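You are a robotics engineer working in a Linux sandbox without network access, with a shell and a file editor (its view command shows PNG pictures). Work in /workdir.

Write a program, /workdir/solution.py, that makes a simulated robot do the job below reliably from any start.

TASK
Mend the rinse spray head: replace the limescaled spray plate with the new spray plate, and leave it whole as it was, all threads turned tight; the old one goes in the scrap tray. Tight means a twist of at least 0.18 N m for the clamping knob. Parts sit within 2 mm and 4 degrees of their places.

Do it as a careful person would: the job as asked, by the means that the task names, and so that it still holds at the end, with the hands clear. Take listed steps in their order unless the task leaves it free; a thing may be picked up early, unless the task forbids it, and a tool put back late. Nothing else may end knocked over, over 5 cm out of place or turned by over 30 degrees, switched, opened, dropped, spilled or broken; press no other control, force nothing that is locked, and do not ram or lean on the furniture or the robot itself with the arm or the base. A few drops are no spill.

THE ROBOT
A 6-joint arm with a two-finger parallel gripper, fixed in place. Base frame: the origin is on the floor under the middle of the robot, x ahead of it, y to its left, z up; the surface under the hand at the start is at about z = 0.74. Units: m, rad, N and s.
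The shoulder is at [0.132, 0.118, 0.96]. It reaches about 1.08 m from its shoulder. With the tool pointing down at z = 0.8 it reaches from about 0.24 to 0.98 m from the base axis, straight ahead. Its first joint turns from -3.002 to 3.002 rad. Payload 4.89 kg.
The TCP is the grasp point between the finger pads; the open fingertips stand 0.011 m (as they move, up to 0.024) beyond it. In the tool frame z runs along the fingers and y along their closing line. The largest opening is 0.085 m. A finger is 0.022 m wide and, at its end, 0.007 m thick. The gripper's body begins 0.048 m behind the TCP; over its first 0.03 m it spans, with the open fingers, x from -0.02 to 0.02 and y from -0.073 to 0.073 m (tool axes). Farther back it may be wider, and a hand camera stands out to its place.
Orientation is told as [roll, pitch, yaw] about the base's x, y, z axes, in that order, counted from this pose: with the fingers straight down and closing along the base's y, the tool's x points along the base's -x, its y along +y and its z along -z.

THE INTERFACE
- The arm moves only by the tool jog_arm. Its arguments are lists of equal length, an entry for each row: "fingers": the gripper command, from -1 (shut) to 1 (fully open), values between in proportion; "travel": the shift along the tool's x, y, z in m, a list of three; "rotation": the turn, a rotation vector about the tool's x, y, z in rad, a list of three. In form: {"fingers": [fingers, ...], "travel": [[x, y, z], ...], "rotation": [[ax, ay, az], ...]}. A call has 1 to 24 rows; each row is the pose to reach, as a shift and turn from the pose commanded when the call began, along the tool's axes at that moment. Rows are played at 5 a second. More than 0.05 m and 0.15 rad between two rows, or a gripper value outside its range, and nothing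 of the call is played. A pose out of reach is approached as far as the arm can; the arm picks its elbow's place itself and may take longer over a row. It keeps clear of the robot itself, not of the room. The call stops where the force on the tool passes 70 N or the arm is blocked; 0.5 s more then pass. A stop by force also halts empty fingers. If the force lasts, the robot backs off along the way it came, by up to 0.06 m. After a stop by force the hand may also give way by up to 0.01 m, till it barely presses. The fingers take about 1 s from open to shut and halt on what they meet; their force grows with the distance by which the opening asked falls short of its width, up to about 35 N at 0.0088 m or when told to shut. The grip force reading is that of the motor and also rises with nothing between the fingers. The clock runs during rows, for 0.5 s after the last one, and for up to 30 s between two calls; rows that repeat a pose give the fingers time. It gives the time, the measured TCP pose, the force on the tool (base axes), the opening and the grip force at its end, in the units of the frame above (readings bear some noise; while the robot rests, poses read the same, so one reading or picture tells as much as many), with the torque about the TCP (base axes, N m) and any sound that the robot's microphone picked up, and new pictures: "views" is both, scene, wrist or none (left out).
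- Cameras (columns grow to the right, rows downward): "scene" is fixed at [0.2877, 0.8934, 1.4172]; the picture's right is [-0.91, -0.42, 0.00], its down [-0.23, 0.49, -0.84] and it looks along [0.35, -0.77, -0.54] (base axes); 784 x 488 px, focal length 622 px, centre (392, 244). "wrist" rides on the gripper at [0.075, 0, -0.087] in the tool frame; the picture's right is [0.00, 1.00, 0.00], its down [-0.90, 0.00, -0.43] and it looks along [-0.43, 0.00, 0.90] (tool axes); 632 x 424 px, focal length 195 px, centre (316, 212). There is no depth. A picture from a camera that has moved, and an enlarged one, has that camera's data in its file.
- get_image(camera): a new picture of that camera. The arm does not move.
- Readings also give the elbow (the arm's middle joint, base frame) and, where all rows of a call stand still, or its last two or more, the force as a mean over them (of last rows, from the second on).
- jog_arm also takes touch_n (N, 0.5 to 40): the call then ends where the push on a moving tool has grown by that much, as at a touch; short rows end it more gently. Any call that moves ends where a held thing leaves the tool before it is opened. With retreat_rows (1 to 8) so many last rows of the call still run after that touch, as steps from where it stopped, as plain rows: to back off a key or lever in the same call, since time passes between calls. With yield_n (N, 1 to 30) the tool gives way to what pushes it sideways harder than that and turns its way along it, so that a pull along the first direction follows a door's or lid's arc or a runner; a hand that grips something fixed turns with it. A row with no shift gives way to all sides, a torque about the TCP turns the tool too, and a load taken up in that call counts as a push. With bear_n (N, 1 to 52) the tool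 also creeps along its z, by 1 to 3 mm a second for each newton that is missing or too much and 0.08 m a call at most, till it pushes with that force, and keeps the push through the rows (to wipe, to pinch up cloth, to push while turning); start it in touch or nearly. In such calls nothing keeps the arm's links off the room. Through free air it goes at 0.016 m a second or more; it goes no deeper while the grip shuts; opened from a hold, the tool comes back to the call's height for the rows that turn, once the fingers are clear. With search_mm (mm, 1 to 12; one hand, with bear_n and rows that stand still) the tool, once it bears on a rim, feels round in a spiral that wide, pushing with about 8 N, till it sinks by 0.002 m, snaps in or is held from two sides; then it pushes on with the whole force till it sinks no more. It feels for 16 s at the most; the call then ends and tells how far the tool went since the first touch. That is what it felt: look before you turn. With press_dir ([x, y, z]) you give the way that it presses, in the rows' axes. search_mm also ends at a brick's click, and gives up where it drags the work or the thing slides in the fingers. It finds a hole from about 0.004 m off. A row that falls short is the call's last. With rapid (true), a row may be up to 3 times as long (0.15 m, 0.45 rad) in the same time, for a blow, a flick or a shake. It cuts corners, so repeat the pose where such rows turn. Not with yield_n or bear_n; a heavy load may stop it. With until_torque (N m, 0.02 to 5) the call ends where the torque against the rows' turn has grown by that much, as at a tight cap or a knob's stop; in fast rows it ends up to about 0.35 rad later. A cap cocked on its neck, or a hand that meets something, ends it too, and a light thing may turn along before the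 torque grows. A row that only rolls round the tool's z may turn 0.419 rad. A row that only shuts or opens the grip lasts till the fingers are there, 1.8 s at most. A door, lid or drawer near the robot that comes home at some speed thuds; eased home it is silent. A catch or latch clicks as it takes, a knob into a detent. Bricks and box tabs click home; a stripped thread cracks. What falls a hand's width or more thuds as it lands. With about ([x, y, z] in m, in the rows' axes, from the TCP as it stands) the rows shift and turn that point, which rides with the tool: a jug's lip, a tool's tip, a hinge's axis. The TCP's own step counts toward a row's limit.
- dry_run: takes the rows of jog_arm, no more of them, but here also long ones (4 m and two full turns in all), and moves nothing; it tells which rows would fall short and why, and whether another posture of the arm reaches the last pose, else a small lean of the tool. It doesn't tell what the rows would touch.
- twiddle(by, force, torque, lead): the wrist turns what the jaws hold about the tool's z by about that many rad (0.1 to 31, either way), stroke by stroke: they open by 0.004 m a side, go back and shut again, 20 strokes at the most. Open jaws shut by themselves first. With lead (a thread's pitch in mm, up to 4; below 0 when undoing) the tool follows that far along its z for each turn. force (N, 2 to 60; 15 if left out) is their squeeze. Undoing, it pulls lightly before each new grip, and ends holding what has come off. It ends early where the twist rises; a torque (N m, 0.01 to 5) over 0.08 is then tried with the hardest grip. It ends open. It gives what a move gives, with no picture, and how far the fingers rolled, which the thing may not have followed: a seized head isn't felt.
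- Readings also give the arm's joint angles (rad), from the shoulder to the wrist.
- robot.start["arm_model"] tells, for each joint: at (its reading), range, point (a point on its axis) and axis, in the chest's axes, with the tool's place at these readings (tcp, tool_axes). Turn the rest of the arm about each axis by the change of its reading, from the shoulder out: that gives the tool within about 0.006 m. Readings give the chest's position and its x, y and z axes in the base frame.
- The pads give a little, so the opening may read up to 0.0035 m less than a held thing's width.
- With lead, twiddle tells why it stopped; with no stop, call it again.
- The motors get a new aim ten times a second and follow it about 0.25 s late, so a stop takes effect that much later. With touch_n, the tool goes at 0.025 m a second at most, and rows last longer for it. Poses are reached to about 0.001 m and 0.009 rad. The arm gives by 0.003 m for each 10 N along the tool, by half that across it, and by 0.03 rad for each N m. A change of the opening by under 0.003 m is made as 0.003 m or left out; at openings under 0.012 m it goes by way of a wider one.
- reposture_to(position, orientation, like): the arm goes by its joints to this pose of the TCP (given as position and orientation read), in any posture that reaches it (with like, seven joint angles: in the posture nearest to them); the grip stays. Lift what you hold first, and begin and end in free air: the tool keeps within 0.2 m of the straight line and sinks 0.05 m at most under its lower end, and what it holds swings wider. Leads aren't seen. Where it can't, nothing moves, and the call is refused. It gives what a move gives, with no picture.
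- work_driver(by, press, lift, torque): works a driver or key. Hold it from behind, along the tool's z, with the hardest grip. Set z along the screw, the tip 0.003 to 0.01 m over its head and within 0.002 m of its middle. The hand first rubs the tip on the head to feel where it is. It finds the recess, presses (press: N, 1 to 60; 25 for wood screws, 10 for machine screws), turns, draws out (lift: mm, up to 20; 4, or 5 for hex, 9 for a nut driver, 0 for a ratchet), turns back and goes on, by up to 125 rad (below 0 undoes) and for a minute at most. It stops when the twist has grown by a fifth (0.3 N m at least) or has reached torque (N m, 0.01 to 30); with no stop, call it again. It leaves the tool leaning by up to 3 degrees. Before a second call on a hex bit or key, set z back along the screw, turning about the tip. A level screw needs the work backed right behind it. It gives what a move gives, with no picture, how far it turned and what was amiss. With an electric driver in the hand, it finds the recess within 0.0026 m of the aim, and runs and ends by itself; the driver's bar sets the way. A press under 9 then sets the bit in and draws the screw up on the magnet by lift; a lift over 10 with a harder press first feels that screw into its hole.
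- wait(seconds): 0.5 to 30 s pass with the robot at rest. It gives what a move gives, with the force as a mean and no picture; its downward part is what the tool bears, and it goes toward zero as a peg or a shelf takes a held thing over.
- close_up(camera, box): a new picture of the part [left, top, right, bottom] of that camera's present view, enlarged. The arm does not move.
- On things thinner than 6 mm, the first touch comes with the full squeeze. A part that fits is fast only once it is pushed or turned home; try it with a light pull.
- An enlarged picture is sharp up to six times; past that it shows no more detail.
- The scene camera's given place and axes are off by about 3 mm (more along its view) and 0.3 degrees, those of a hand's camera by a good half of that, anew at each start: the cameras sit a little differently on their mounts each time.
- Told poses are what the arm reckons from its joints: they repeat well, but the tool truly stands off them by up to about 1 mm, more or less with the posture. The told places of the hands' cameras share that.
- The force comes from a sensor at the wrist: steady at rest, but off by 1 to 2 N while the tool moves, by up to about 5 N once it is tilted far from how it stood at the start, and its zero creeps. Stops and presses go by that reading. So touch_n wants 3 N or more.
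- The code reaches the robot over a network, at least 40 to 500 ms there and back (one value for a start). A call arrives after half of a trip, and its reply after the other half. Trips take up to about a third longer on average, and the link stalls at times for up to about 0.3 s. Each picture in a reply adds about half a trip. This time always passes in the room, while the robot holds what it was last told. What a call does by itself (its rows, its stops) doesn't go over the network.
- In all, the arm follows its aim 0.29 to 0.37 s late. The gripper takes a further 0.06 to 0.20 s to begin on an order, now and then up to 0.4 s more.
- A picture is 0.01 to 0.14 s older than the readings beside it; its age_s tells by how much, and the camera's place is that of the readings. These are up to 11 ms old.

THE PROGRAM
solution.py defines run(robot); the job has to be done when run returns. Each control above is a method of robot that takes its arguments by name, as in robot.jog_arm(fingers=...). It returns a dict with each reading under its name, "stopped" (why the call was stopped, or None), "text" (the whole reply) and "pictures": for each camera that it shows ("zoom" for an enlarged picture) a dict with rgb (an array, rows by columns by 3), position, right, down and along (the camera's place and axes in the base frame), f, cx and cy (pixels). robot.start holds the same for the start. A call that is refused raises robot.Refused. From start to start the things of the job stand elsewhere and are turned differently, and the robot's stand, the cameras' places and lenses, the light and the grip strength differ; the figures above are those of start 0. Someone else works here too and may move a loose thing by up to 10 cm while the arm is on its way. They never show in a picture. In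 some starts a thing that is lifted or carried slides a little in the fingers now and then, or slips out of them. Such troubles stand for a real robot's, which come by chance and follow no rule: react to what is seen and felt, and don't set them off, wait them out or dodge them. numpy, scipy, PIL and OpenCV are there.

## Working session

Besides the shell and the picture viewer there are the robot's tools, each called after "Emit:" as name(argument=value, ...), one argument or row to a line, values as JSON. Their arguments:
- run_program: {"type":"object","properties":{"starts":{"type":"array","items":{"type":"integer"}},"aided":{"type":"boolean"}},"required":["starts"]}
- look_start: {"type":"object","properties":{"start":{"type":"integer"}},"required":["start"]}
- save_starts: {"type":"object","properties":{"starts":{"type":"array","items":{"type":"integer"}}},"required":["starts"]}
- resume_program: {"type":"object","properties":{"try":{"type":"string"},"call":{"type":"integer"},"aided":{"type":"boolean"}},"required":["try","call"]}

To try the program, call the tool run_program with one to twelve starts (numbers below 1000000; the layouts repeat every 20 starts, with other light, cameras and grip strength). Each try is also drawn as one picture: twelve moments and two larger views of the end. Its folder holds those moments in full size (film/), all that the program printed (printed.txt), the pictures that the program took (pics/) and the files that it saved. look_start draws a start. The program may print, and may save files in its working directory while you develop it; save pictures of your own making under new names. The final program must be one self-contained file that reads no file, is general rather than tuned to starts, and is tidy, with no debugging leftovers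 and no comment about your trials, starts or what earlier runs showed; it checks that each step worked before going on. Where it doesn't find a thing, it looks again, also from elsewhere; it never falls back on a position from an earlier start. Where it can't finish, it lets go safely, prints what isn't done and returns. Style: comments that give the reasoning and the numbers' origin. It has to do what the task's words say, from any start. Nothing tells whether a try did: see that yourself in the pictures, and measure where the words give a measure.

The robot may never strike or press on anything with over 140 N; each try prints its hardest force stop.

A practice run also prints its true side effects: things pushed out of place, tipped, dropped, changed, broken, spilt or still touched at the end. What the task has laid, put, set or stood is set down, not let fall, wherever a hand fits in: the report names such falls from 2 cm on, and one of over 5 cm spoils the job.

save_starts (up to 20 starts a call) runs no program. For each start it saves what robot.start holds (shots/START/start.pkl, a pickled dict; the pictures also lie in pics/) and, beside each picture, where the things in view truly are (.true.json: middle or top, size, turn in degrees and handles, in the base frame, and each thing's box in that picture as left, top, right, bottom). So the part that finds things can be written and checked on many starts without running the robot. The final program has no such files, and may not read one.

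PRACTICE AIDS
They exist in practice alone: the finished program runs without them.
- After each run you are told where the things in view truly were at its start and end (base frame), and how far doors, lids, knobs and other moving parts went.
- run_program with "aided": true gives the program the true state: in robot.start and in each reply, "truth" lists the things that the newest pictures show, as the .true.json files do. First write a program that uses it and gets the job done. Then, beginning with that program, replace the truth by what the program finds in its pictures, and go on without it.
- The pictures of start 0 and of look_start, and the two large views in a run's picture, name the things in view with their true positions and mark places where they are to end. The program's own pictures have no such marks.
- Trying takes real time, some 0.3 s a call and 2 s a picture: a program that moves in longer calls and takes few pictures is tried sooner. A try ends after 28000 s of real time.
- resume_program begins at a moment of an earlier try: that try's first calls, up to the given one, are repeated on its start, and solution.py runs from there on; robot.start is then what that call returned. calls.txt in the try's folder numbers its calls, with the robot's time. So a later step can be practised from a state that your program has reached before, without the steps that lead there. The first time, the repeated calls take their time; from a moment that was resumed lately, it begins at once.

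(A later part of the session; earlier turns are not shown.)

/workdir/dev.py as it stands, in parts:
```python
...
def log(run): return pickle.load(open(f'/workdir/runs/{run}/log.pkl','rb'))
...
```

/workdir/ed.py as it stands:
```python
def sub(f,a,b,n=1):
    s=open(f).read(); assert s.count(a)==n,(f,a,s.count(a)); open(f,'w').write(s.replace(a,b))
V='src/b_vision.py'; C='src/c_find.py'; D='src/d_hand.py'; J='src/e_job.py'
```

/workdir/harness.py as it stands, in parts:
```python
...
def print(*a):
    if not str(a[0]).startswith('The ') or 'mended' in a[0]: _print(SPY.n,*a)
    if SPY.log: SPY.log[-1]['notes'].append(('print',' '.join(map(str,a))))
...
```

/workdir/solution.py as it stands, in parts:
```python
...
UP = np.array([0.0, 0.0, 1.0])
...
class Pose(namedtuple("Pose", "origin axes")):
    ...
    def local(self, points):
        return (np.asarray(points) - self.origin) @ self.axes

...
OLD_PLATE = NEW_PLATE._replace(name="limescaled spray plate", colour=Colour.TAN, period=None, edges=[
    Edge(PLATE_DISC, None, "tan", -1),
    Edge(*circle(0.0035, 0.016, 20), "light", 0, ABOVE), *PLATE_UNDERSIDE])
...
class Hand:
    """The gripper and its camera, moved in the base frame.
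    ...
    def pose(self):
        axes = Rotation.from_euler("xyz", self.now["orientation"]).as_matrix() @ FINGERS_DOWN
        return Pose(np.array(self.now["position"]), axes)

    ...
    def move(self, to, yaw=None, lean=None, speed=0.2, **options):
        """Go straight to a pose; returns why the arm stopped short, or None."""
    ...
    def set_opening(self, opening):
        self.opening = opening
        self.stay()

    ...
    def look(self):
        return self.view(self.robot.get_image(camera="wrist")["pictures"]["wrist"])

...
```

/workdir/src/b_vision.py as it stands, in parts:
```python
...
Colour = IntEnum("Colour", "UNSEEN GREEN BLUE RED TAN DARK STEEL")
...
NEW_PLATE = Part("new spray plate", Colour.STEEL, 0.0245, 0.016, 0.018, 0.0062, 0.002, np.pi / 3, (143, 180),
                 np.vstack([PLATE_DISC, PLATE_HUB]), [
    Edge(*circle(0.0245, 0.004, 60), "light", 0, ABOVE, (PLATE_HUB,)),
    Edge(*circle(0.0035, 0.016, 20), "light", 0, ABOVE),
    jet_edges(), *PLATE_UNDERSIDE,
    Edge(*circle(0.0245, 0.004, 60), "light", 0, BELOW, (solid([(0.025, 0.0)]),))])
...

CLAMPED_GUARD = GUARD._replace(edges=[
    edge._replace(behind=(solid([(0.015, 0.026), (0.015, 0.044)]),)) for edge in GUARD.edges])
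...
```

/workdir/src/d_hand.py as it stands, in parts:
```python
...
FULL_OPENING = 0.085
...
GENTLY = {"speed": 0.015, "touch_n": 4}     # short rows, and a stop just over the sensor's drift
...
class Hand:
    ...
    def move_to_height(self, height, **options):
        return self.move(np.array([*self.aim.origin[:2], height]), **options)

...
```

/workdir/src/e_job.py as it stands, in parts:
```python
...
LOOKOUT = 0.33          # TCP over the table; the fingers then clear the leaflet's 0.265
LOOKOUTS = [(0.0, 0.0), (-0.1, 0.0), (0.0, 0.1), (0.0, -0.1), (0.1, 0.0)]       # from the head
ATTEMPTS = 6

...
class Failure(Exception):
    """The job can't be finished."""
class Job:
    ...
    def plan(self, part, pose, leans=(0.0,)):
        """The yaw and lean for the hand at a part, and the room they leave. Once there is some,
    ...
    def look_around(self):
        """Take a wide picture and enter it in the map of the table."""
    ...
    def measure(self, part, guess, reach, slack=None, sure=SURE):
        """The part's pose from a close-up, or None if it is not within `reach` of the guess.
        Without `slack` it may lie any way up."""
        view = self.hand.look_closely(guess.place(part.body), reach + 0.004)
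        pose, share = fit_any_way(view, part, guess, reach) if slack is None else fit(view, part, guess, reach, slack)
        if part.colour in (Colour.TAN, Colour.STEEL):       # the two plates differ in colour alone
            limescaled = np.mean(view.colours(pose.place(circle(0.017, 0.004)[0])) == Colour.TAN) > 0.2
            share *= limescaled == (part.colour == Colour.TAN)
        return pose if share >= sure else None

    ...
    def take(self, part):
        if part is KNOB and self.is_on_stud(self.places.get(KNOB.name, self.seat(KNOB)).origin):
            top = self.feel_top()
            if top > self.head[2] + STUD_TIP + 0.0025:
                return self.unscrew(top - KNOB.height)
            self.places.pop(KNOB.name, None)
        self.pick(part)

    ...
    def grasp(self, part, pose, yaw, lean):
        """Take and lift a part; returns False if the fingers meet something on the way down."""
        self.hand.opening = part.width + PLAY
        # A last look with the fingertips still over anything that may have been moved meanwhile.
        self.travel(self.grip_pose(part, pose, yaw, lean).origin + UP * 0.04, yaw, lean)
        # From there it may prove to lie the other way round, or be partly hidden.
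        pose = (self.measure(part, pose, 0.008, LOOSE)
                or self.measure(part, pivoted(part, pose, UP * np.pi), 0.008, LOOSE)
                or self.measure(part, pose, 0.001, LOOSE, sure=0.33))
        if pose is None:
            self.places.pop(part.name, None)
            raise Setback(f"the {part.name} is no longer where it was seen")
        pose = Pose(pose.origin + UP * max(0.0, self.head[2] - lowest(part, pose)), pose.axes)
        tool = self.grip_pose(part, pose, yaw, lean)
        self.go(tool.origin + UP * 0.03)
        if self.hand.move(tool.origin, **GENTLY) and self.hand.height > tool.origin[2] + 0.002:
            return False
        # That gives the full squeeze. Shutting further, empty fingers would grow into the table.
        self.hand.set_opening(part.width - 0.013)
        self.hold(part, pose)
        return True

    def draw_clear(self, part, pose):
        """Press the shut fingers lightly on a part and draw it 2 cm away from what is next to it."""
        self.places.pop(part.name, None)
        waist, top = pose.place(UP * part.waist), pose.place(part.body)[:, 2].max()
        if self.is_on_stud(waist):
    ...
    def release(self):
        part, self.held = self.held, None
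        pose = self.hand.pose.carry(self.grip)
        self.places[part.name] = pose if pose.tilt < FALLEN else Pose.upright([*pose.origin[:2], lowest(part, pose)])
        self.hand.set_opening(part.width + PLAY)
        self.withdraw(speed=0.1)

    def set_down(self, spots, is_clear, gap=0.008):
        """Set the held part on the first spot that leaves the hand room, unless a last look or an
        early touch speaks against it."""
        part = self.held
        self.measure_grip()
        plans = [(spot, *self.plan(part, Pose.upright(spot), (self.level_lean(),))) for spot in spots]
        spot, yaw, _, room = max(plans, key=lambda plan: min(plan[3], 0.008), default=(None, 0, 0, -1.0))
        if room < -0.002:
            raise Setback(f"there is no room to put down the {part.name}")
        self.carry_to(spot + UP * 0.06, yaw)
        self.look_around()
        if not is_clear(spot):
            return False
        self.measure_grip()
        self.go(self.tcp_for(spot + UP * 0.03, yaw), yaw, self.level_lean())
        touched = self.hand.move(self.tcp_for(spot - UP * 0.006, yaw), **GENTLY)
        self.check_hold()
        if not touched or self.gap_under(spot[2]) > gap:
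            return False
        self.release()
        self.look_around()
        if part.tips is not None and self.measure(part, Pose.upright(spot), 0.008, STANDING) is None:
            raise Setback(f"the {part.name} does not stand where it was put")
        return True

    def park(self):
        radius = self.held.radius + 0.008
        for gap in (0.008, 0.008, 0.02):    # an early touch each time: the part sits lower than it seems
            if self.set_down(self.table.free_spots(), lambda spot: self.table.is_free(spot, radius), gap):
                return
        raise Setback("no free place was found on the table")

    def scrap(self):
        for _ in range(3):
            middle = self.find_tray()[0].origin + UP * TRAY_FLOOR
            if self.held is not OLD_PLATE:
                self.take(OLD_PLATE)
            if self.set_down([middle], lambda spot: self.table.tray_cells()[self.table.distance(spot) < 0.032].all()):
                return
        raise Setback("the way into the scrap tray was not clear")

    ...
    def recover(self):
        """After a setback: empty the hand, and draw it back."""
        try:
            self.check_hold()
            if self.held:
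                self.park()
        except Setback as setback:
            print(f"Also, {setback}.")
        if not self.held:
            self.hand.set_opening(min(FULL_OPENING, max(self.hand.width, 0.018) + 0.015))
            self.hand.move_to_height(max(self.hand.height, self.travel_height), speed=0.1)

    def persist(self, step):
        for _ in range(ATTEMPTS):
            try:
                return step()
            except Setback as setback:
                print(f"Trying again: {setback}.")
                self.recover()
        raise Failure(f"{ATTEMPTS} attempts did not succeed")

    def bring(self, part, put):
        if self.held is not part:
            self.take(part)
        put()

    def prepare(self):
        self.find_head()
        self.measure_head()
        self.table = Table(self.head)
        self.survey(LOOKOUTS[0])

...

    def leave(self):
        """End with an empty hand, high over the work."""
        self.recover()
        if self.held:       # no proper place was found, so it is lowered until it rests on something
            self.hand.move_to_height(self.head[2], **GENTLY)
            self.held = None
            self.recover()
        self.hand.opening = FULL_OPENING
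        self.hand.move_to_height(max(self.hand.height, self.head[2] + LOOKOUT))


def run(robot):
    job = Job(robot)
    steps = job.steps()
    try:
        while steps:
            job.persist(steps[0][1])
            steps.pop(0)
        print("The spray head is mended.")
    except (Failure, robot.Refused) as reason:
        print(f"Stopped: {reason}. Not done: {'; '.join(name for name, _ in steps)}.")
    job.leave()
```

```bash
cd /workdir && ls runs | tail -3 && python rep.py c 021_start100 150 160 | cut -c1-220 && sed -n 150,160p runs/021_start100/calls.txt && python rep.py e 021_start100 | awk '$1>=100' | cut -c1-220
```

```text
021_start100
021_start105
021_start116
150 jog_a hold/withdraw 274.6 [0.6529, 0.4248, 0.9455] [2.2, -2.8, -1.7] -0.23 0.0488 j7 -2.74   
151 close set_down/measure_grip 274.6 [0.6529, 0.4248, 0.9455] [2.2, -2.8, -1.7] -0.23 0.0488 j7 -2.74   
152 jog_a carry_to/travel 279.5 [0.6073, 0.4357, 0.9461] [0.4, -0.3, 0.0] 0.0 0.0488 j7 -0.972   
153 jog_a carry_to/travel 282.9 [0.5622, 0.4474, 0.9456] [3.4, -4.1, -1.4] -0.44 0.0488 j7 0.339   
154 jog_a carry_to/travel 284.8 [0.562, 0.4479, 0.8298] [3.3, -3.7, -1.7] -0.39 0.0488 j7 0.339   
155 get_i set_down/look_around 284.8 [0.562, 0.4479, 0.8298] [3.3, -3.7, -1.7] -0.39 0.0488 j7 0.339   
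156 close set_down/measure_grip 284.8 [0.562, 0.4479, 0.8298] [3.3, -3.7, -1.7] -0.39 0.0488 j7 0.339   
157 jog_a park/set_down 286.7 [0.5619, 0.4468, 0.8023] [3.1, -3.3, -1.6] -0.35 0.0488 j7 0.337   
158 jog_a park/set_down 289.7 [0.562, 0.4467, 0.7731] [3.4, -3.7, -0.2] -0.36 0.0488 j7 0.337 {'touch_n': 4} stopped in row 12: the force on the tool changed by as much as was asked; the commanded pose now lie 
159 get_i park/set_down 289.7 [0.562, 0.4467, 0.7731] [3.4, -3.7, -0.2] -0.36 0.0488 j7 0.337   
160 jog_a park/set_down 291.6 [0.5658, 0.4463, 0.7729] [1.2, -3.4, 4.8] -0.35 0.0488 j7 0.333 {'bear_n': 5, 'press_dir': [-0.7194429797923977, 1.3453846341865647e-16, 0.6945515091247267]}  
150 274.6 s jog_arm
151 274.8 s close_up
152 279.5 s jog_arm
153 282.9 s jog_arm
154 284.8 s jog_arm
155 284.9 s get_image
156 285.2 s close_up
157 286.7 s jog_arm
158 289.7 s jog_arm
159 289.8 s get_image
160 291.6 s jog_arm
111 jog_arm park/set_down/carry_to/travel t=208.0 limescaled [0.595, 0.305, 0.927]->[0.547, 0.393, 0.749] rel [ 7. -0. 18.]->[ 59.  42. 190.] tilt 0->175 w=0.036 stopped in row 5: the held thing left the tool; the comman
112 jog_arm recover t=209.6 limescaled [0.547, 0.393, 0.749]->[0.547, 0.394, 0.748] rel [ 59.  42. 190.]->[ 59.  43. 191.] tilt 175->180 w=0.0512 
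128 jog_arm park/set_down/carry_to/travel t=237.0 limescaled [0.547, 0.394, 0.925]->[0.647, 0.425, 0.925] rel [-4.  0. 21.]->[-5. -0. 20.] tilt 178->173 w=0.0473 
149 jog_arm grasp t=270.8 limescaled [0.648, 0.425, 0.749]->[0.647, 0.425, 0.748] rel [ 5.  0. 18.]->[ 5.  0. 19.] tilt 173->180 w=0.0488 
152 jog_arm park/set_down/carry_to/travel t=279.5 limescaled [0.647, 0.425, 0.926]->[0.606, 0.429, 0.927] rel [ 5.  0. 20.]->[ 4.  1. 20.] tilt 180->141 w=0.0488 
153 jog_arm park/set_down/carry_to/travel t=282.9 limescaled [0.606, 0.429, 0.927]->[0.545, 0.448, 0.935] rel [ 4.  1. 20.]->[ 4. -0. 20.] tilt 141->102 w=0.0488 
170 jog_arm park/set_down/release t=301.4 limescaled [0.564, 0.446, 0.763]->[0.546, 0.447, 0.748] rel [ 5. -0. 20.]->[ 6. -1. 43.] tilt 102->180 w=0.0615 
```

```bash
cd /workdir && cat > exp9.py <<'E'

LIMIT=60
def _run(spy):
    r=spy.get_image(camera='wrist'); spy.start={**spy.start,'pictures':r['pictures']}
    h=Hand(spy); h.opening=0.036; part=OLD_PLATE; bore=np.array([-0.99,0.13,0]); f0=np.array(h.now['wrist_force'])
    print(spy.truth[part.name].get('tilt'),spy.truth[part.name]['centre'],h.width,h.now['position'])
    if abs(h.width-0.0488)>0.002: return
    for F,op in ((10,.036),(15,.036),(22,.036),(10,.046),(15,.046),(22,.046)):
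        if op!=h.opening: h.set_opening(op)
        for k in range(2):
            h.move(h.aim.origin-0.004*bore,speed=0.005,bear_n=F,press_dir=(h.aim.axes.T@-UP).tolist()); f=np.array(h.now['wrist_force'])-f0; h.look(); x=spy.truth[part.name]
            print(F,op,'tilt',x.get('tilt'),h.pose.local(x['centre']).round(3),'along',round(f@bore,1),'up',round(f[2],1),h.width,h.now['grasp_force'],round(h.height,4))
            if x['tilt']<55 or x['tilt']>130: return
E
cat src/*.py harness.py exp9.py > solution.py; python -c "import ast;ast.parse(open('solution.py').read())"
```

```text
(no output)
```

Emit:
resume_program(
  try="021_start100",
  call=158,
  aided=true,
)

```text
start 100: the program ran to its end; ended at 305 s after 16 calls; force stops 0; side effects: spray plate old is still touched; picture: runs/022_start100/film.png
truly, at the start (base frame, m): new spray plate middle [0.511, 0.362, 0.748], turned -74.0 degrees; spray guard middle [0.595, 0.305, 0.866], turned -90.0 degrees; clamping knob middle [0.595, 0.305, 0.887], turned -90.0 degrees; limescaled spray plate middle [0.595, 0.305, 0.863], turned -90.0 degrees; scrap tray top [0.743, 0.29, 0.744], turned 88.0 degrees
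truly, at the end (base frame, m): new spray plate middle [0.511, 0.362, 0.748], turned -74.0 degrees; spray guard middle [0.475, 0.255, 0.753], turned -92.0 degrees; clamping knob middle [0.595, 0.175, 0.748], turned -177.0 degrees; limescaled spray plate middle [0.587, 0.435, 0.748], turned -76.0 degrees; scrap tray top [0.743, 0.29, 0.744], turned 88.0 degrees; scrap tray middle [0.743, 0.29, 0.752], turned 88.0 degrees; spray head leaflet middle [0.929, 0.309, 0.873], turned -90.0 degrees
1 102 [0.545, 0.448, 0.763] 0.0488 [0.562, 0.4468, 0.7733]
3 10 0.036 tilt 95 [ 0.007 -0.001  0.019] along 2.0 up 6.8 0.0485 28.6 0.7721
5 10 0.036 tilt 86 [0.007 0.    0.017] along 1.8 up 8.5 0.0485 29.1 0.7714
7 15 0.036 tilt 86 [ 0.009 -0.     0.016] along 4.6 up 13.5 0.0475 28.5 0.769
9 15 0.036 tilt 86 [ 0.008 -0.001  0.016] along 4.0 up 12.8 0.0475 29.3 0.769
11 22 0.036 tilt 77 [ 0.01  -0.     0.015] along 4.0 up 18.5 0.0473 28.3 0.7677
13 22 0.036 tilt 65 [ 0.011 -0.001  0.012] along 0.0 up 16.8 0.0473 28.7 0.7652
16 10 0.046 tilt 0 [-0.012 -0.009  0.015] along 3.6 up 9.6 0.046 0.2 0.7666
```

```bash
cd /workdir && python - <<'E'
from dev import *
for r in ('021_start100','021_start105','021_start116'):
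    L=log(r); seen={}
    for e in L:
        if 'hold/withdraw' in e['tag']: seen.setdefault(e['tag'][:22],[]).append((round((e['last_row'][0]+1)*0.0425,3),e['now']['width'],e['now']['grasp_force']))
    print(r,seen)
E
python - <<'E'
from ed import *
sub(V,'''CLAMPED_GUARD = ''','''PLATE_COLOURS = (OLD_PLATE.colour, NEW_PLATE.colour)
CLAMPED_GUARD = ''')
sub(J,"if part.colour in (Colour.TAN, Colour.STEEL):       # the two","if part.colour in PLATE_COLOURS:        # the two")
sub(J,"min(plan[3], 0.008)","min(plan[3], 0.012)")
sub(J,'''            return False
        self.release()
        self.look_around()
''','''            return False
        bore = self.hand.pose.axes @ self.grip.axes[:, 2]
        if part.colour in PLATE_COLOURS and bore[2] < 0.45:
            # Let go on its edge, a plate falls towards its hub unless it leans 10 degrees the other
            # way. Pressed on the table and drawn back, it swings between the pads by 2 degrees a mm.
            self.hand.move(self.hand.aim.origin - 0.02 * bore * [1, 1, 0], speed=0.005, bear_n=20,
                           press_dir=(-UP @ self.hand.aim.axes).tolist())
        self.release()
        self.look_around()
''')
sub(J,'''        if self.held is not part:
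            self.take(part)
        put()
''','''        if not self.held:
            self.take(part)
        put()
''')
sub(J,'''            if self.held is not OLD_PLATE:
                self.take(OLD_PLATE)
''','''            if not self.held:
                self.take(OLD_PLATE)
''')
sub(J,'''        for _ in range(ATTEMPTS):
            try:
                return step()
''','''        for _ in range(ATTEMPTS):
            try:
                if self.held:
                    self.park()
                return step()
''')
E
grep -n "def recover" -A32 src/e_job.py
```

```text
021_start100 {'bring:clamp/take/unscr': [(0.0, 0.028, 28.8)], 'bring:spray/take/pick/': [(0.046, 0.0585, 28.9)], 'grasp/hold/withdraw': [(0.036, 0.0467, 26.9), (0.036, 0.0473, 28.4), (0.036, 0.0488, 28.7)]}
021_start105 {'bring:clamp/take/unscr': [(0.0, 0.0272, 40.8)], 'bring:spray/take/pick/': [(0.046, 0.0589, 40.7)]}
021_start116 {'bring:clamp/take/unscr': [(0.0, 0.0279, 39.1)], 'bring:spray/take/pick/': [(0.046, 0.0575, 39.0)], 'grasp/hold/withdraw': [(0.036, 0.0363, 0.1)]}
534:    def recover(self):
535-        """After a setback: empty the hand, and draw it back."""
536-        try:
537-            self.check_hold()
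538-            if self.held:
539-                self.park()
540-        except Setback as setback:
541-            print(f"Also, {setback}.")
542-        if not self.held:
543-            self.hand.set_opening(min(FULL_OPENING, max(self.hand.width, 0.018) + 0.015))
544-            self.hand.move_to_height(max(self.hand.height, self.travel_height), speed=0.1)
545-
546-    def persist(self, step):
547-        for _ in range(ATTEMPTS):
548-            try:
549-                if self.held:
550-                    self.park()
551-                return step()
552-            except Setback as setback:
553-                print(f"Trying again: {setback}.")
554-                self.recover()
555-        raise Failure(f"{ATTEMPTS} attempts did not succeed")
556-
557-    def bring(self, part, put):
558-        if not self.held:
559-            self.take(part)
560-        put()
561-
562-    def prepare(self):
563-        self.find_head()
564-        self.measure_head()
565-        self.table = Table(self.head)
566-        self.survey(LOOKOUTS[0])
```

```bash
cd /workdir && python - <<'E'
from ed import *
s=open(J).read()
i=s.index('    def recover(self):'); j=s.index('    def prepare(self):')
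s=s[:i]+'''    def recover(self):
        """After a setback: empty the hand, and draw it back."""
        if self.held:
            self.park()
        else:
            self.hand.set_opening(min(FULL_OPENING, max(self.hand.width, 0.018) + 0.015))
            self.hand.move_to_height(max(self.hand.height, self.travel_height), speed=0.1)

    def persist(self, step):
        for attempt in range(ATTEMPTS):
            try:
                if attempt:
                    self.recover()
                return step()
            except Setback as setback:
                print(f"Setback: {setback}.")
        raise Failure(f"{ATTEMPTS} attempts did not succeed")

    def bring(self, part, put):
        self.take(part)
        put()

'''+s[j:]
i=s.index('    def leave(self):'); j=s.index('\n\ndef run(robot)')
s=s[:i]+'''    def leave(self):
        """End with an empty hand, high over the work."""
        try:
            self.recover()
        except (Setback, self.robot.Refused):
            if self.held:       # no proper place was found, so it is lowered until it rests on something
                self.hand.move_to_height(self.head[2], **GENTLY)
            self.held = None
            self.recover()
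        self.hand.opening = FULL_OPENING
        self.hand.move_to_height(max(self.hand.height, self.head[2] + LOOKOUT))
'''+s[j:]
s=s.replace('ATTEMPTS = 6','ATTEMPTS = 8')
open(J,'w').write(s)
E
for r in 020_start101:405:412 020_start105:428:435; do IFS=: read a b c <<<$r; python rep.py c $a $b $c | cut -c1-200; python rep.py e $a | awk -v b=$b -v c=$c '$1>=b && $1<=c' | cut -c1-200; python rep.py f $a | awk -v a=$((b-3)) -v b=$c '{n=($1=="plan"||$1==">>")?$2:$1} n>=a && n<=b' | cut -c1-150; done
```

```text
405 jog_a grasp/travel 752.6 [0.2748, -0.5419, 0.9463] [0.7, -0.1, 0.1] -0.05 0.0295 j7 -0.007   
406 jog_a grasp/travel 754.1 [0.2752, -0.5414, 0.8135] [0.6, 0.2, 0.8] -0.03 0.0295 j7 -0.005   
407 close grasp/measure 754.1 [0.2752, -0.5414, 0.8135] [0.6, 0.2, 0.8] -0.03 0.0295 j7 -0.005   
408 jog_a grasp 755.4 [0.2744, -0.5413, 0.8041] [0.6, 0.1, 0.5] -0.04 0.0295 j7 -0.007   
409 jog_a grasp 758.4 [0.2743, -0.5408, 0.7732] [0.2, -0.3, 0.6] -0.02 0.0295 j7 -0.007 {'touch_n': 4}  
410 jog_a grasp 760.1 [0.2744, -0.5408, 0.7732] [0.2, -0.2, 0.9] -0.02 0.0168 j7 -0.007   
411 jog_a hold/withdraw 762.2 [0.2752, -0.541, 0.8609] [0.2, -0.1, 0.1] -0.04 0.0055 j7 -0.005  stopped in row 8: the held thing left the tool; the commanded pose is now the measured one 
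412 jog_a recover 764.3 [0.2752, -0.5411, 0.8608] [0.4, -0.3, 0.1] -0.04 0.0329 j7 -0.005   
411 jog_arm grasp/hold/withdraw t=762.2 limescaled [0.275, -0.545, 0.748]->[0.272, -0.547, 0.748] rel [ 6. -0. 25.]->[ 39.  -4. 106.] tilt 0->0 w=0.0055 stopped in row 8: the held thing left the tool;
404 find/inspect/measure limescal fit q=1.00 err [-0.4  0.6 -0.3] tilt 0.2/0 spin 0 inhand [ -0.3   1.1 205.3]
404 find/inspect/measure limescal fallen q=0.54 err [ 1.2  2.4 -1.6] tilt 145.6/0 spin 0 inhand [  5.5   0.8 189.4]
   plan 404 limes [0.   0.4  0.02 1.  ]
407 grasp/measure limescal fit q=1.00 err [-0.6  0.1 -0.6] tilt 0.3/0 spin 0 inhand [24.9 -0.6 68.4]
   >> 411 set-up failed the limescaled spray plate has slipped out of the fingers
428 jog_a grasp/travel 986.5 [0.4717, 0.2035, 0.9464] [0.4, -0.2, -0.9] 0.04 0.0301 j7 -0.005   
429 jog_a grasp/travel 988.4 [0.4721, 0.2036, 0.8138] [1.1, -0.2, -0.3] 0.08 0.0301 j7 -0.007   
430 close grasp/measure 988.4 [0.4721, 0.2036, 0.8138] [1.1, -0.2, -0.3] 0.08 0.0301 j7 -0.007   
431 jog_a grasp 990.5 [0.4722, 0.2037, 0.8039] [0.5, 0.0, -0.9] 0.04 0.0301 j7 -0.007   
432 jog_a grasp 993.9 [0.4723, 0.2042, 0.7734] [0.5, -0.1, -0.7] 0.05 0.0301 j7 -0.005 {'touch_n': 4}  
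433 jog_a grasp 995.9 [0.4722, 0.2043, 0.7734] [0.6, 0.1, -0.5] 0.05 0.018 j7 -0.005   
434 jog_a hold/withdraw 998.5 [0.4714, 0.2039, 0.8674] [0.3, -0.3, -0.8] 0.04 0.0056 j7 -0.005  stopped in row 9: the held thing left the tool; the commanded pose is now the measured one 
435 jog_a recover 1000.3 [0.4716, 0.204, 0.8673] [0.6, -0.3, -1.0] 0.03 0.0328 j7 -0.005   
434 jog_arm grasp/hold/withdraw t=998.5 limescaled [0.476, 0.205, 0.748]->[0.476, 0.215, 0.748] rel [ 6.  0. 25.]->[ 41.  11. 112.] tilt 0->0 w=0.0056 stopped in row 9: the held thing left the tool; t
427 find/inspect/measure limescal fit q=1.00 err [-0.3 -0.6 -0.9] tilt 0.1/0 spin 0 inhand [ -1.5  -0.5 204.9]
427 find/inspect/measure limescal fallen q=0.74 err [ 0.2 -0.6  9.2] tilt 179.1/0 spin 0 inhand [ -1.1  -0.5 199. ]
   plan 427 limes [0.   0.4  0.02 1.  ]
430 grasp/measure limescal fit q=1.00 err [-0.4 -0.5 -0.8] tilt 0.3/0 spin 0 inhand [24.7  0.5 68.7]
   >> 434 set-up failed the limescaled spray plate has slipped out of the fingers
```

```bash
cd /workdir && wc -l src/*.py harness.py exp7.py && cat src/a_head.py src/b_vision.py
```

```text
   23 src/a_head.py
  369 src/b_vision.py
  136 src/c_find.py
  194 src/d_hand.py
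  602 src/e_job.py
   55 harness.py
   62 exp7.py
 1441 total
"""Mend the rinse spray head: fit the new spray plate and scrap the limescaled one.

The head stands upright with a stud on its axis. Plate, guard and knob sit on
the stud in that order (steps 2 to 4 of the leaflet). The program takes off
knob and guard, parks them on the table, lays the old plate in the tray, and
builds the head up again with the new plate.

Lengths are in metres, angles in radians. A part's own frame has its origin in
the middle of its underside and z along its bore.
"""
from collections import namedtuple
from enum import IntEnum
from itertools import product

import cv2
import numpy as np
from scipy import ndimage
from scipy.optimize import least_squares
from scipy.spatial.transform import Rotation

UP = np.array([0.0, 0.0, 1.0])
NOMINAL_TABLE = 0.74        # from the task; only a first guess, the height is measured


# ---------------------------------------------------------------- geometry

def turn(vector):
    return Rotation.from_rotvec(vector).as_matrix()


def wrap(angle, period=2 * np.pi):
    return (angle + period / 2) % period - period / 2


def circle(radius, z, count=48, centre=(0.0, 0.0)):
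    """Points of a level circle and their outward directions."""
    angle = np.arange(count) * 2 * np.pi / count
    outward = np.stack([np.cos(angle), np.sin(angle), np.zeros(count)], axis=1)
    return outward * radius + [centre[0], centre[1], z], outward


def solid(profile, count=48):
    """Points on a solid of revolution, given as (radius, height) pairs."""
    return np.vstack([circle(radius, z, count)[0] for radius, z in profile])


class Pose(namedtuple("Pose", "origin axes")):
    @staticmethod
    def upright(origin, spin=0.0):
        return Pose(np.array(origin, float), turn(UP * spin))

    def place(self, points):
        return np.asarray(points) @ self.axes.T + self.origin

    def local(self, points):
        return (np.asarray(points) - self.origin) @ self.axes

    def carry(self, other):
        return Pose(self.place(other.origin), self.axes @ other.axes)

    def relative(self, other):
        return Pose(self.local(other.origin), self.axes.T @ other.axes)

    @property
    def spin(self):
        return np.arctan2(self.axes[1, 0], self.axes[0, 0])

    @property
    def tilt(self):
        return np.arccos(np.clip(self.axes[2, 2], -1, 1))


# ---------------------------------------------------------------- pictures

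Colour = IntEnum("Colour", "UNSEEN GREEN BLUE RED TAN DARK STEEL")


class View:
    """A picture with its camera. `mount` corrects the camera's told place, along its own axes."""

    def __init__(self, picture, mount=np.zeros(3), hidden=()):
        self.rgb = np.asarray(picture["rgb"], np.float32)
        self.told = Pose(np.array(picture["position"], float),
                         np.array([picture["right"], picture["down"], picture["along"]], float).T)
        self.f = picture["f"]
        self.centre = np.array([picture["cx"], picture["cy"]], float)
        self.size = np.array(self.rgb.shape[1::-1])
        self.hidden = list(hidden)      # convex bodies that stand in the way, as point sets
        self.channels = {}
        self.remount(mount)

    def remount(self, mount):
        self.camera = Pose(self.told.place(mount), self.told.axes)

    def project(self, points):
        seen = self.camera.local(points)
        return self.centre + self.f * seen[..., :2] / np.maximum(seen[..., 2:], 1e-3)

    def pixels_per_metre(self, point):
        return self.f / self.camera.local(point)[2]

    def channel(self, name):
        """A measure of colour in grey levels. Being linear, it keeps a blurred edge in place."""
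        if name not in self.channels:
            r, g, b = cv2.split(cv2.GaussianBlur(self.rgb, (0, 0), 0.8))
            self.channels[name] = {
                "green": lambda: g - np.maximum(r, b),
                "blue": lambda: b - np.maximum(r, g),
                "red": lambda: r - np.maximum(g, b),
                "tan": lambda: np.minimum(r, g) - b,
                "light": lambda: np.maximum(np.maximum(r, g), b),
            }[name]()
        return self.channels[name]

    def colours(self, points):
        """The colour seen at each point. Hues are taken as shares of the brightness, so that
        light and shade drop out; each limit is about half of what the thing itself shows."""
        light = self.channel("light")
        green, blue, red, tan = (self.channel(name) / (light + 10) for name in ("green", "blue", "red", "tan"))
        table_light = np.median(light[green > 0.08]) if np.any(green > 0.08) else np.median(light)
        image = np.select([blue > 0.25, red > 0.3, light < 0.3 * table_light, green > 0.08,
                           light < 0.6 * table_light, tan > 0.15],
                          [Colour.BLUE, Colour.RED, Colour.DARK, Colour.GREEN, Colour.DARK, Colour.TAN],
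                          Colour.STEEL)
        pixels = self.project(points)
        index = np.clip(pixels, 0, self.size - 1).astype(int)
        return np.where(self.shows(pixels), image[index[..., 1], index[..., 0]], Colour.UNSEEN)

    @staticmethod
    def sample(image, pixels):
        """Values between pixels; a pixel's middle lies half a step inside its corner."""
        return ndimage.map_coordinates(image, [pixels[..., 1] - 0.5, pixels[..., 0] - 0.5],
                                       order=1, mode="nearest")

    def shows(self, pixels, bodies=()):
        """Which pixels lie in the picture and behind none of the hiding bodies."""
        free = np.ones(self.rgb.shape[:2], np.uint8)
        for body in [*self.hidden, *bodies]:
            outline = np.clip(self.project(body), -2e4, 2e4).astype(np.int32)
            cv2.fillConvexPoly(free, cv2.convexHull(outline), 0)
        inside = np.all((pixels >= 2) & (pixels < self.size - 2), axis=-1)
        index = np.clip(pixels, 0, self.size - 1).astype(int)
        return inside & (free[index[..., 1], index[..., 0]] > 0)


# ---------------------------------------------------------------- the parts

# An edge of a part: `channel` rises (sign +1) or falls (-1) along `outward`; sign 0 takes either.
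# Without `outward`, the points are a convex body and the edge is its outline in the picture.
# `facing` is the least cosine between bore and line of sight at which it shows; below 0, it
# shows from underneath. `behind` lists the part's own bodies that may hide it.
Edge = namedtuple("Edge", "points outward channel sign facing behind", defaults=(0.0, ()))
ABOVE, BELOW = 0.15, -0.15      # a face is of no use within 9 degrees of edge-on

# `width` is where the fingers take the upright part and `tips` how high over its underside they
# end. `waist` is the height of its widest place. `period` is the turn after which its pattern
# repeats (None: no pattern is used). `falls` are the tilts, in degrees, at which it may come to
# rest on a flat top: on its side, on the edges of hub and disc, or upside down.
Part = namedtuple("Part", "name colour radius height width tips waist period falls body edges")


def spoke_edges(z, facing):
    points, outward = [], []
    for spoke in range(3):
        axes = turn(UP * spoke * 2 * np.pi / 3)
        for side in (-1, 1):
            for radius in np.linspace(0.012, 0.024, 7):
                points.append(axes @ [radius, side * 0.002, z])
                outward.append(axes @ [0, side, 0])
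    return Edge(np.array(points), np.array(outward), "blue", -1, facing)


def jet_edges():
    """The plate's jets: 18 on an outer and 12 on an inner ring, both starting on its x axis."""
    centres = np.vstack([circle(0.0201, 0.004, 18)[0], circle(0.0137, 0.004, 12)[0]])
    jets = [circle(0.001, 0.004, 4, centre) for centre in centres]
    return Edge(np.vstack([jet[0] for jet in jets]), np.vstack([jet[1] for jet in jets]),
                "light", 1, ABOVE, (PLATE_HUB,))


# All sizes were measured in rectified close-ups of the parts.
KNOB_FLUTES = solid([(0.01385, 0.004), (0.01385, 0.017)])
KNOB_BUSH = solid([(0.007, 0.0), (0.007, 0.004)])      # of bright steel
GUARD_BODY = solid([(0.0295, 0.0), (0.0295, 0.0243), (0.028, 0.026)])
PLATE_DISC = solid([(0.0245, 0.0), (0.0245, 0.004)])
PLATE_HUB = solid([(0.0097, 0.004), (0.0097, 0.0165)])
PLATE_UNDERSIDE = [Edge(*circle(radius, 0.0), "light", 0, BELOW) for radius in (0.0245, 0.0035)]

KNOB = Part("clamping knob", Colour.DARK, 0.014, 0.017, 0.028, 0.004, 0.0105, None, (90, 180),
            np.vstack([KNOB_FLUTES, KNOB_BUSH]), [
    Edge(KNOB_FLUTES, None, "light", 1, behind=(KNOB_BUSH,)),
    Edge(*circle(0.0032, 0.017, 24), "light", 1, ABOVE),
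    Edge(KNOB_BUSH, None, "green", 1, behind=(KNOB_FLUTES,)),
    Edge(*circle(0.007, 0.0, 48), "light", -1, -0.7)])
GUARD = Part("spray guard", Colour.BLUE, 0.0295, 0.026, 0.059, 0.007, 0.013, 2 * np.pi / 3, (90, 180),
             GUARD_BODY, [
    Edge(GUARD_BODY, None, "blue", -1),
    Edge(*circle(0.0257, 0.026, 72), "blue", 1, ABOVE),
    Edge(*circle(0.009, 0.026, 24), "blue", -1, ABOVE),
    Edge(*circle(0.0035, 0.026, 16), "blue", 1, ABOVE),
    spoke_edges(0.026, ABOVE),
    Edge(*circle(0.0265, 0.0, 72), "blue", 1, BELOW),
    Edge(*circle(0.009, 0.018, 24), "blue", -1, -0.7),      # deep inside, so only from near the axis
    Edge(*circle(0.0035, 0.018, 16), "blue", 1, -0.7)])
NEW_PLATE = Part("new spray plate", Colour.STEEL, 0.0245, 0.016, 0.018, 0.0062, 0.002, np.pi / 3, (143, 180),
                 np.vstack([PLATE_DISC, PLATE_HUB]), [
    Edge(*circle(0.0245, 0.004, 60), "light", 0, ABOVE, (PLATE_HUB,)),
    Edge(*circle(0.0035, 0.016, 20), "light", 0, ABOVE),
    jet_edges(), *PLATE_UNDERSIDE,
    Edge(*circle(0.0245, 0.004, 60), "light", 0, BELOW, (solid([(0.025, 0.0)]),))])
OLD_PLATE = NEW_PLATE._replace(name="limescaled spray plate", colour=Colour.TAN, period=None, edges=[
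    Edge(PLATE_DISC, None, "tan", -1),
    Edge(*circle(0.0035, 0.016, 20), "light", 0, ABOVE), *PLATE_UNDERSIDE])

PLATE_COLOURS = (OLD_PLATE.colour, NEW_PLATE.colour)
CLAMPED_GUARD = GUARD._replace(edges=[
    edge._replace(behind=(solid([(0.015, 0.026), (0.015, 0.044)]),)) for edge in GUARD.edges])

# Heights over the table of the parts' undersides on the assembled head, and of the stud's tip.
SEAT = {OLD_PLATE.name: 0.115, NEW_PLATE.name: 0.115, GUARD.name: 0.113, KNOB.name: 0.139}
STUD_TIP = 0.151
HEAD_TOP = SEAT[KNOB.name] + KNOB.height
# The head's outline as (radius, height): foot, lever, bowl, then guard and knob in their places.
HEAD_OUTLINE = [(0.058, 0.008), (0.044, 0.05), (0.034, 0.08), (0.03, 0.11), (0.03, 0.139), (0.014, HEAD_TOP)]
TRAY_SIDES = np.array([0.104, 0.132])
TRAY_RIM, TRAY_FLOOR = 0.025, 0.004


# ---------------------------------------------------------------- fitting a part to a picture

SURE = 0.55             # share of a part's edges that must show; the right part gives 0.7 to 1
FAINTEST_EDGE = 5.0     # grey levels across an edge; the smoothed grain makes about 2


def outline(view, body, pose):
    """Points of a convex body spread evenly along its outline, and the outward directions there."""
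    pixels = view.project(pose.place(body))
    ring = cv2.convexHull(np.float32(pixels), returnPoints=False)[:, 0]
    ring = np.append(ring, ring[0])
    sides = np.diff(pixels[ring], axis=0)
    ends = np.cumsum(np.hypot(*sides.T))
    count = int(np.clip(np.ptp(body[:, 0]) / 0.0004, 12, 72))      # small bodies weigh less
    places = (np.arange(count) + 0.5) / count * ends[-1]
    points = np.stack([np.interp(places, [0, *ends], column) for column in body[ring].T], axis=1)
    return points, sides[np.searchsorted(ends, places)][:, ::-1] * [1, -1]


def visible_edges(view, part, pose):
    """For each edge of the part: its visible points, their pixels and outward directions there."""
    for edge in part.edges:
        sight = pose.local(view.camera.origin) - edge.points.mean(axis=0)
        if np.sign(edge.facing) * sight[2] < abs(edge.facing) * np.linalg.norm(sight):
            continue
        if edge.outward is None:
            points, normal = outline(view, edge.points, pose)
            pixels = view.project(pose.place(points))
        else:
            points, pixels = edge.points, view.project(pose.place(edge.points))
            tangent, away = (view.project(pose.place(points + 1e-4 * way)) - pixels
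                             for way in (np.cross(UP, edge.outward), edge.outward))
            normal = tangent[:, ::-1] * [1, -1]
            normal *= np.sign(np.sum(normal * away, axis=1))[:, None]
        normal /= np.maximum(np.hypot(*normal.T), 1e-9)[:, None]
        keep = view.shows(pixels, [pose.place(body) for body in edge.behind])
        if keep.any():
            yield edge, points[keep], pixels[keep], normal[keep]


def edge_strength(view, edge, pixels, normal, half_step):
    image = view.channel(edge.channel)
    step = view.sample(image, pixels + normal * half_step) - view.sample(image, pixels - normal * half_step)
    return (step * edge.sign if edge.sign else np.abs(step)) / FAINTEST_EDGE


def align(view, part, poses, reach, pitch=0.0007):
    """Slide each pose level by up to `reach` to where the picture shows most of the part's edges,
    which brings it near enough for `refine`. Returns them, the best first. The usual pitch is
    under the jets' radius, so that no match is stepped over."""
    span = np.arange(-reach, reach + 1e-6, pitch)
    shifts = np.stack([*np.meshgrid(span, span), np.zeros((len(span),) * 2)], axis=-1).reshape(-1, 3)
    results = []
    for pose in poses:
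        half_step = max(1.0, 0.85 * pitch * view.pixels_per_metre(pose.origin))
        score, count = np.zeros(len(shifts)), 0
        for edge, points, _, normal in visible_edges(view, part, pose):
            pixels = view.project(pose.place(points) + shifts[:, None])
            score += np.clip(edge_strength(view, edge, pixels, normal, half_step) / 3, -0.5, 1).sum(axis=1)
            count += len(points)
        results.append((score.max() / max(count, 20), Pose(pose.origin + shifts[score.argmax()], pose.axes)))
    return [pose for _, pose in sorted(results, key=lambda result: -result[0])]


def match_edges(view, part, pose, reach):
    """Pair each visible edge point with the strongest step within `reach` across the edge."""
    scale = view.pixels_per_metre(pose.origin)
    offsets = np.linspace(-1, 1, 25) * max(reach * scale, 2.0)
    half_step = max(1.0, 0.0003 * scale)
    matches, expected = [], 0
    for edge, points, pixels, normal in visible_edges(view, part, pose):
        line = pixels + offsets[:, None, None] * normal
        strength = edge_strength(view, edge, line, normal, half_step)
        peak = strength.argmax(axis=0)
        found = (strength.max(axis=0) > 1) & (peak > 0) & (peak < len(offsets) - 1)
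        weight = np.maximum(strength - 0.7 * strength.max(axis=0), 1e-9)
        weight *= np.abs(offsets[:, None] - offsets[peak]) <= 2 * half_step
        shift = offsets @ weight / weight.sum(axis=0)
        matches.append((points[found], (pixels + shift[:, None] * normal)[found], normal[found]))
        expected += len(points)
    if not matches:
        return np.zeros((0, 3)), np.zeros((0, 2)), np.zeros((0, 2)), 0
    return (*(np.vstack(column) for column in zip(*matches)), expected)


def refine(view, part, pose, slack, frame=np.eye(3)):
    """Least-squares fit of a part's edges. `slack` tells how far the pose may be off: shifts
    along, and turns about, the axes of `frame`. Returns the pose and the share of its edge
    points that the picture confirms."""
    noise = 0.00015     # scatter of single edge points
    scale = view.pixels_per_metre(pose.origin)

    def moved(x):
        x = x * slack
        return Pose(pose.origin + frame @ x[:3], turn(frame @ x[3:]) @ pose.axes)

    def misses(x, points, pixels, normal):
        return np.sum((view.project(moved(x).place(points)) - pixels) * normal, axis=1) / scale

    def cost(x, *match):
        # Stray points count little; neighbouring points err alike, so all count as 30.
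        error = misses(x, *match) / noise
        worth = min(1.0, 30 / max(len(error), 1))
        return np.concatenate([np.sign(error) * np.sqrt(2 * worth * np.log1p(error ** 2 / 2)), x])

    x = np.zeros(6)
    for reach in (0.002, 0.0014, 0.001, 0.0007, 0.0007):
        *match, expected = match_edges(view, part, moved(x), reach)
        x = least_squares(cost, x, args=match, max_nfev=20).x
    confirmed = np.sum(np.abs(misses(x, *match)) < max(0.00045, 1.0 / scale))
    return moved(x), confirmed / max(expected, 20)


STANDING = np.array([0.005, 0.005, 0.0003, 0.002, 0.002, 0.3])     # upright, at a known height
UPRIGHT = np.array([0.005, 0.005, 0.01, 0.002, 0.002, 0.3])        # upright, height unknown
LOOSE = np.array([0.005, 0.005, 0.01, 0.1, 0.1, 0.3])              # height and tilt unknown


def fit(view, part, guess, reach, slack=STANDING):
    """The pose of a part that lies within `reach` of `guess`, and the share of edges confirmed."""
    spins = np.arange(-part.period / 2, part.period / 2, np.radians(4)) if part.period else (0.0,)
    rings = part._replace(edges=part.edges[:2] + [edge for edge in part.edges[2:] if edge.facing <= 0])
    rough = align(view, rings, [guess], reach)[0]
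    turned = [Pose(rough.origin, rough.axes @ turn(UP * spin)) for spin in spins]
    return refine(view, part, align(view, part, turned, 0.0014)[0], slack)


def lowest(part, pose):
    return pose.place(part.body)[:, 2].min()


def resting(part, spot, tilt, bearing):
    """The pose of a part that touches the ground with its waist over a spot."""
    axes = turn(UP * bearing) @ turn([0, tilt, 0])
    pose = Pose(spot - axes[:, 2] * part.waist, axes)
    return Pose(pose.origin + UP * (spot[2] - lowest(part, pose)), axes)


def pivoted(part, pose, rotation):
    """A part's pose after a turn about its waist."""
    axes = turn(rotation) @ pose.axes
    return Pose(pose.place(UP * part.waist) - axes[:, 2] * part.waist, axes)


def fit_best(view, part, guesses, reach):
    """The best fit from several guesses; a coarse search picks the six that are worth refining."""
    return max((fit(view, part, pose, 0.002, LOOSE) for pose in align(view, part, guesses, reach, 0.0014)[:6]),
               key=lambda result: result[1])


def fit_tilted(view, part, spot, reach, tilts):
    """The best fit of a part that lies near a spot, tilted any way by one of `tilts` (degrees)."""
    return fit_best(view, part, [
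        resting(part, spot, tilt, bearing) for tilt in np.radians(tilts)
        for bearing in np.linspace(0, 2 * np.pi, int(24 * np.sin(tilt)) + 1, endpoint=False)], reach)


def fit_any_way(view, part, guess, reach):
    """Like `fit`, for a part that may have fallen over or, failing that, lean on something."""
    standing, share = fit(view, part, guess, reach)
    fallen, its_share = fit_tilted(view, part, guess.origin, reach, part.falls)
    if max(share, its_share) < SURE:
        return fit_tilted(view, part, guess.origin, reach, (12, 28, 45, 65, 100, 115, 130, 150, 165))
    return (fallen, its_share) if its_share > share + 0.03 else (standing, share)
```

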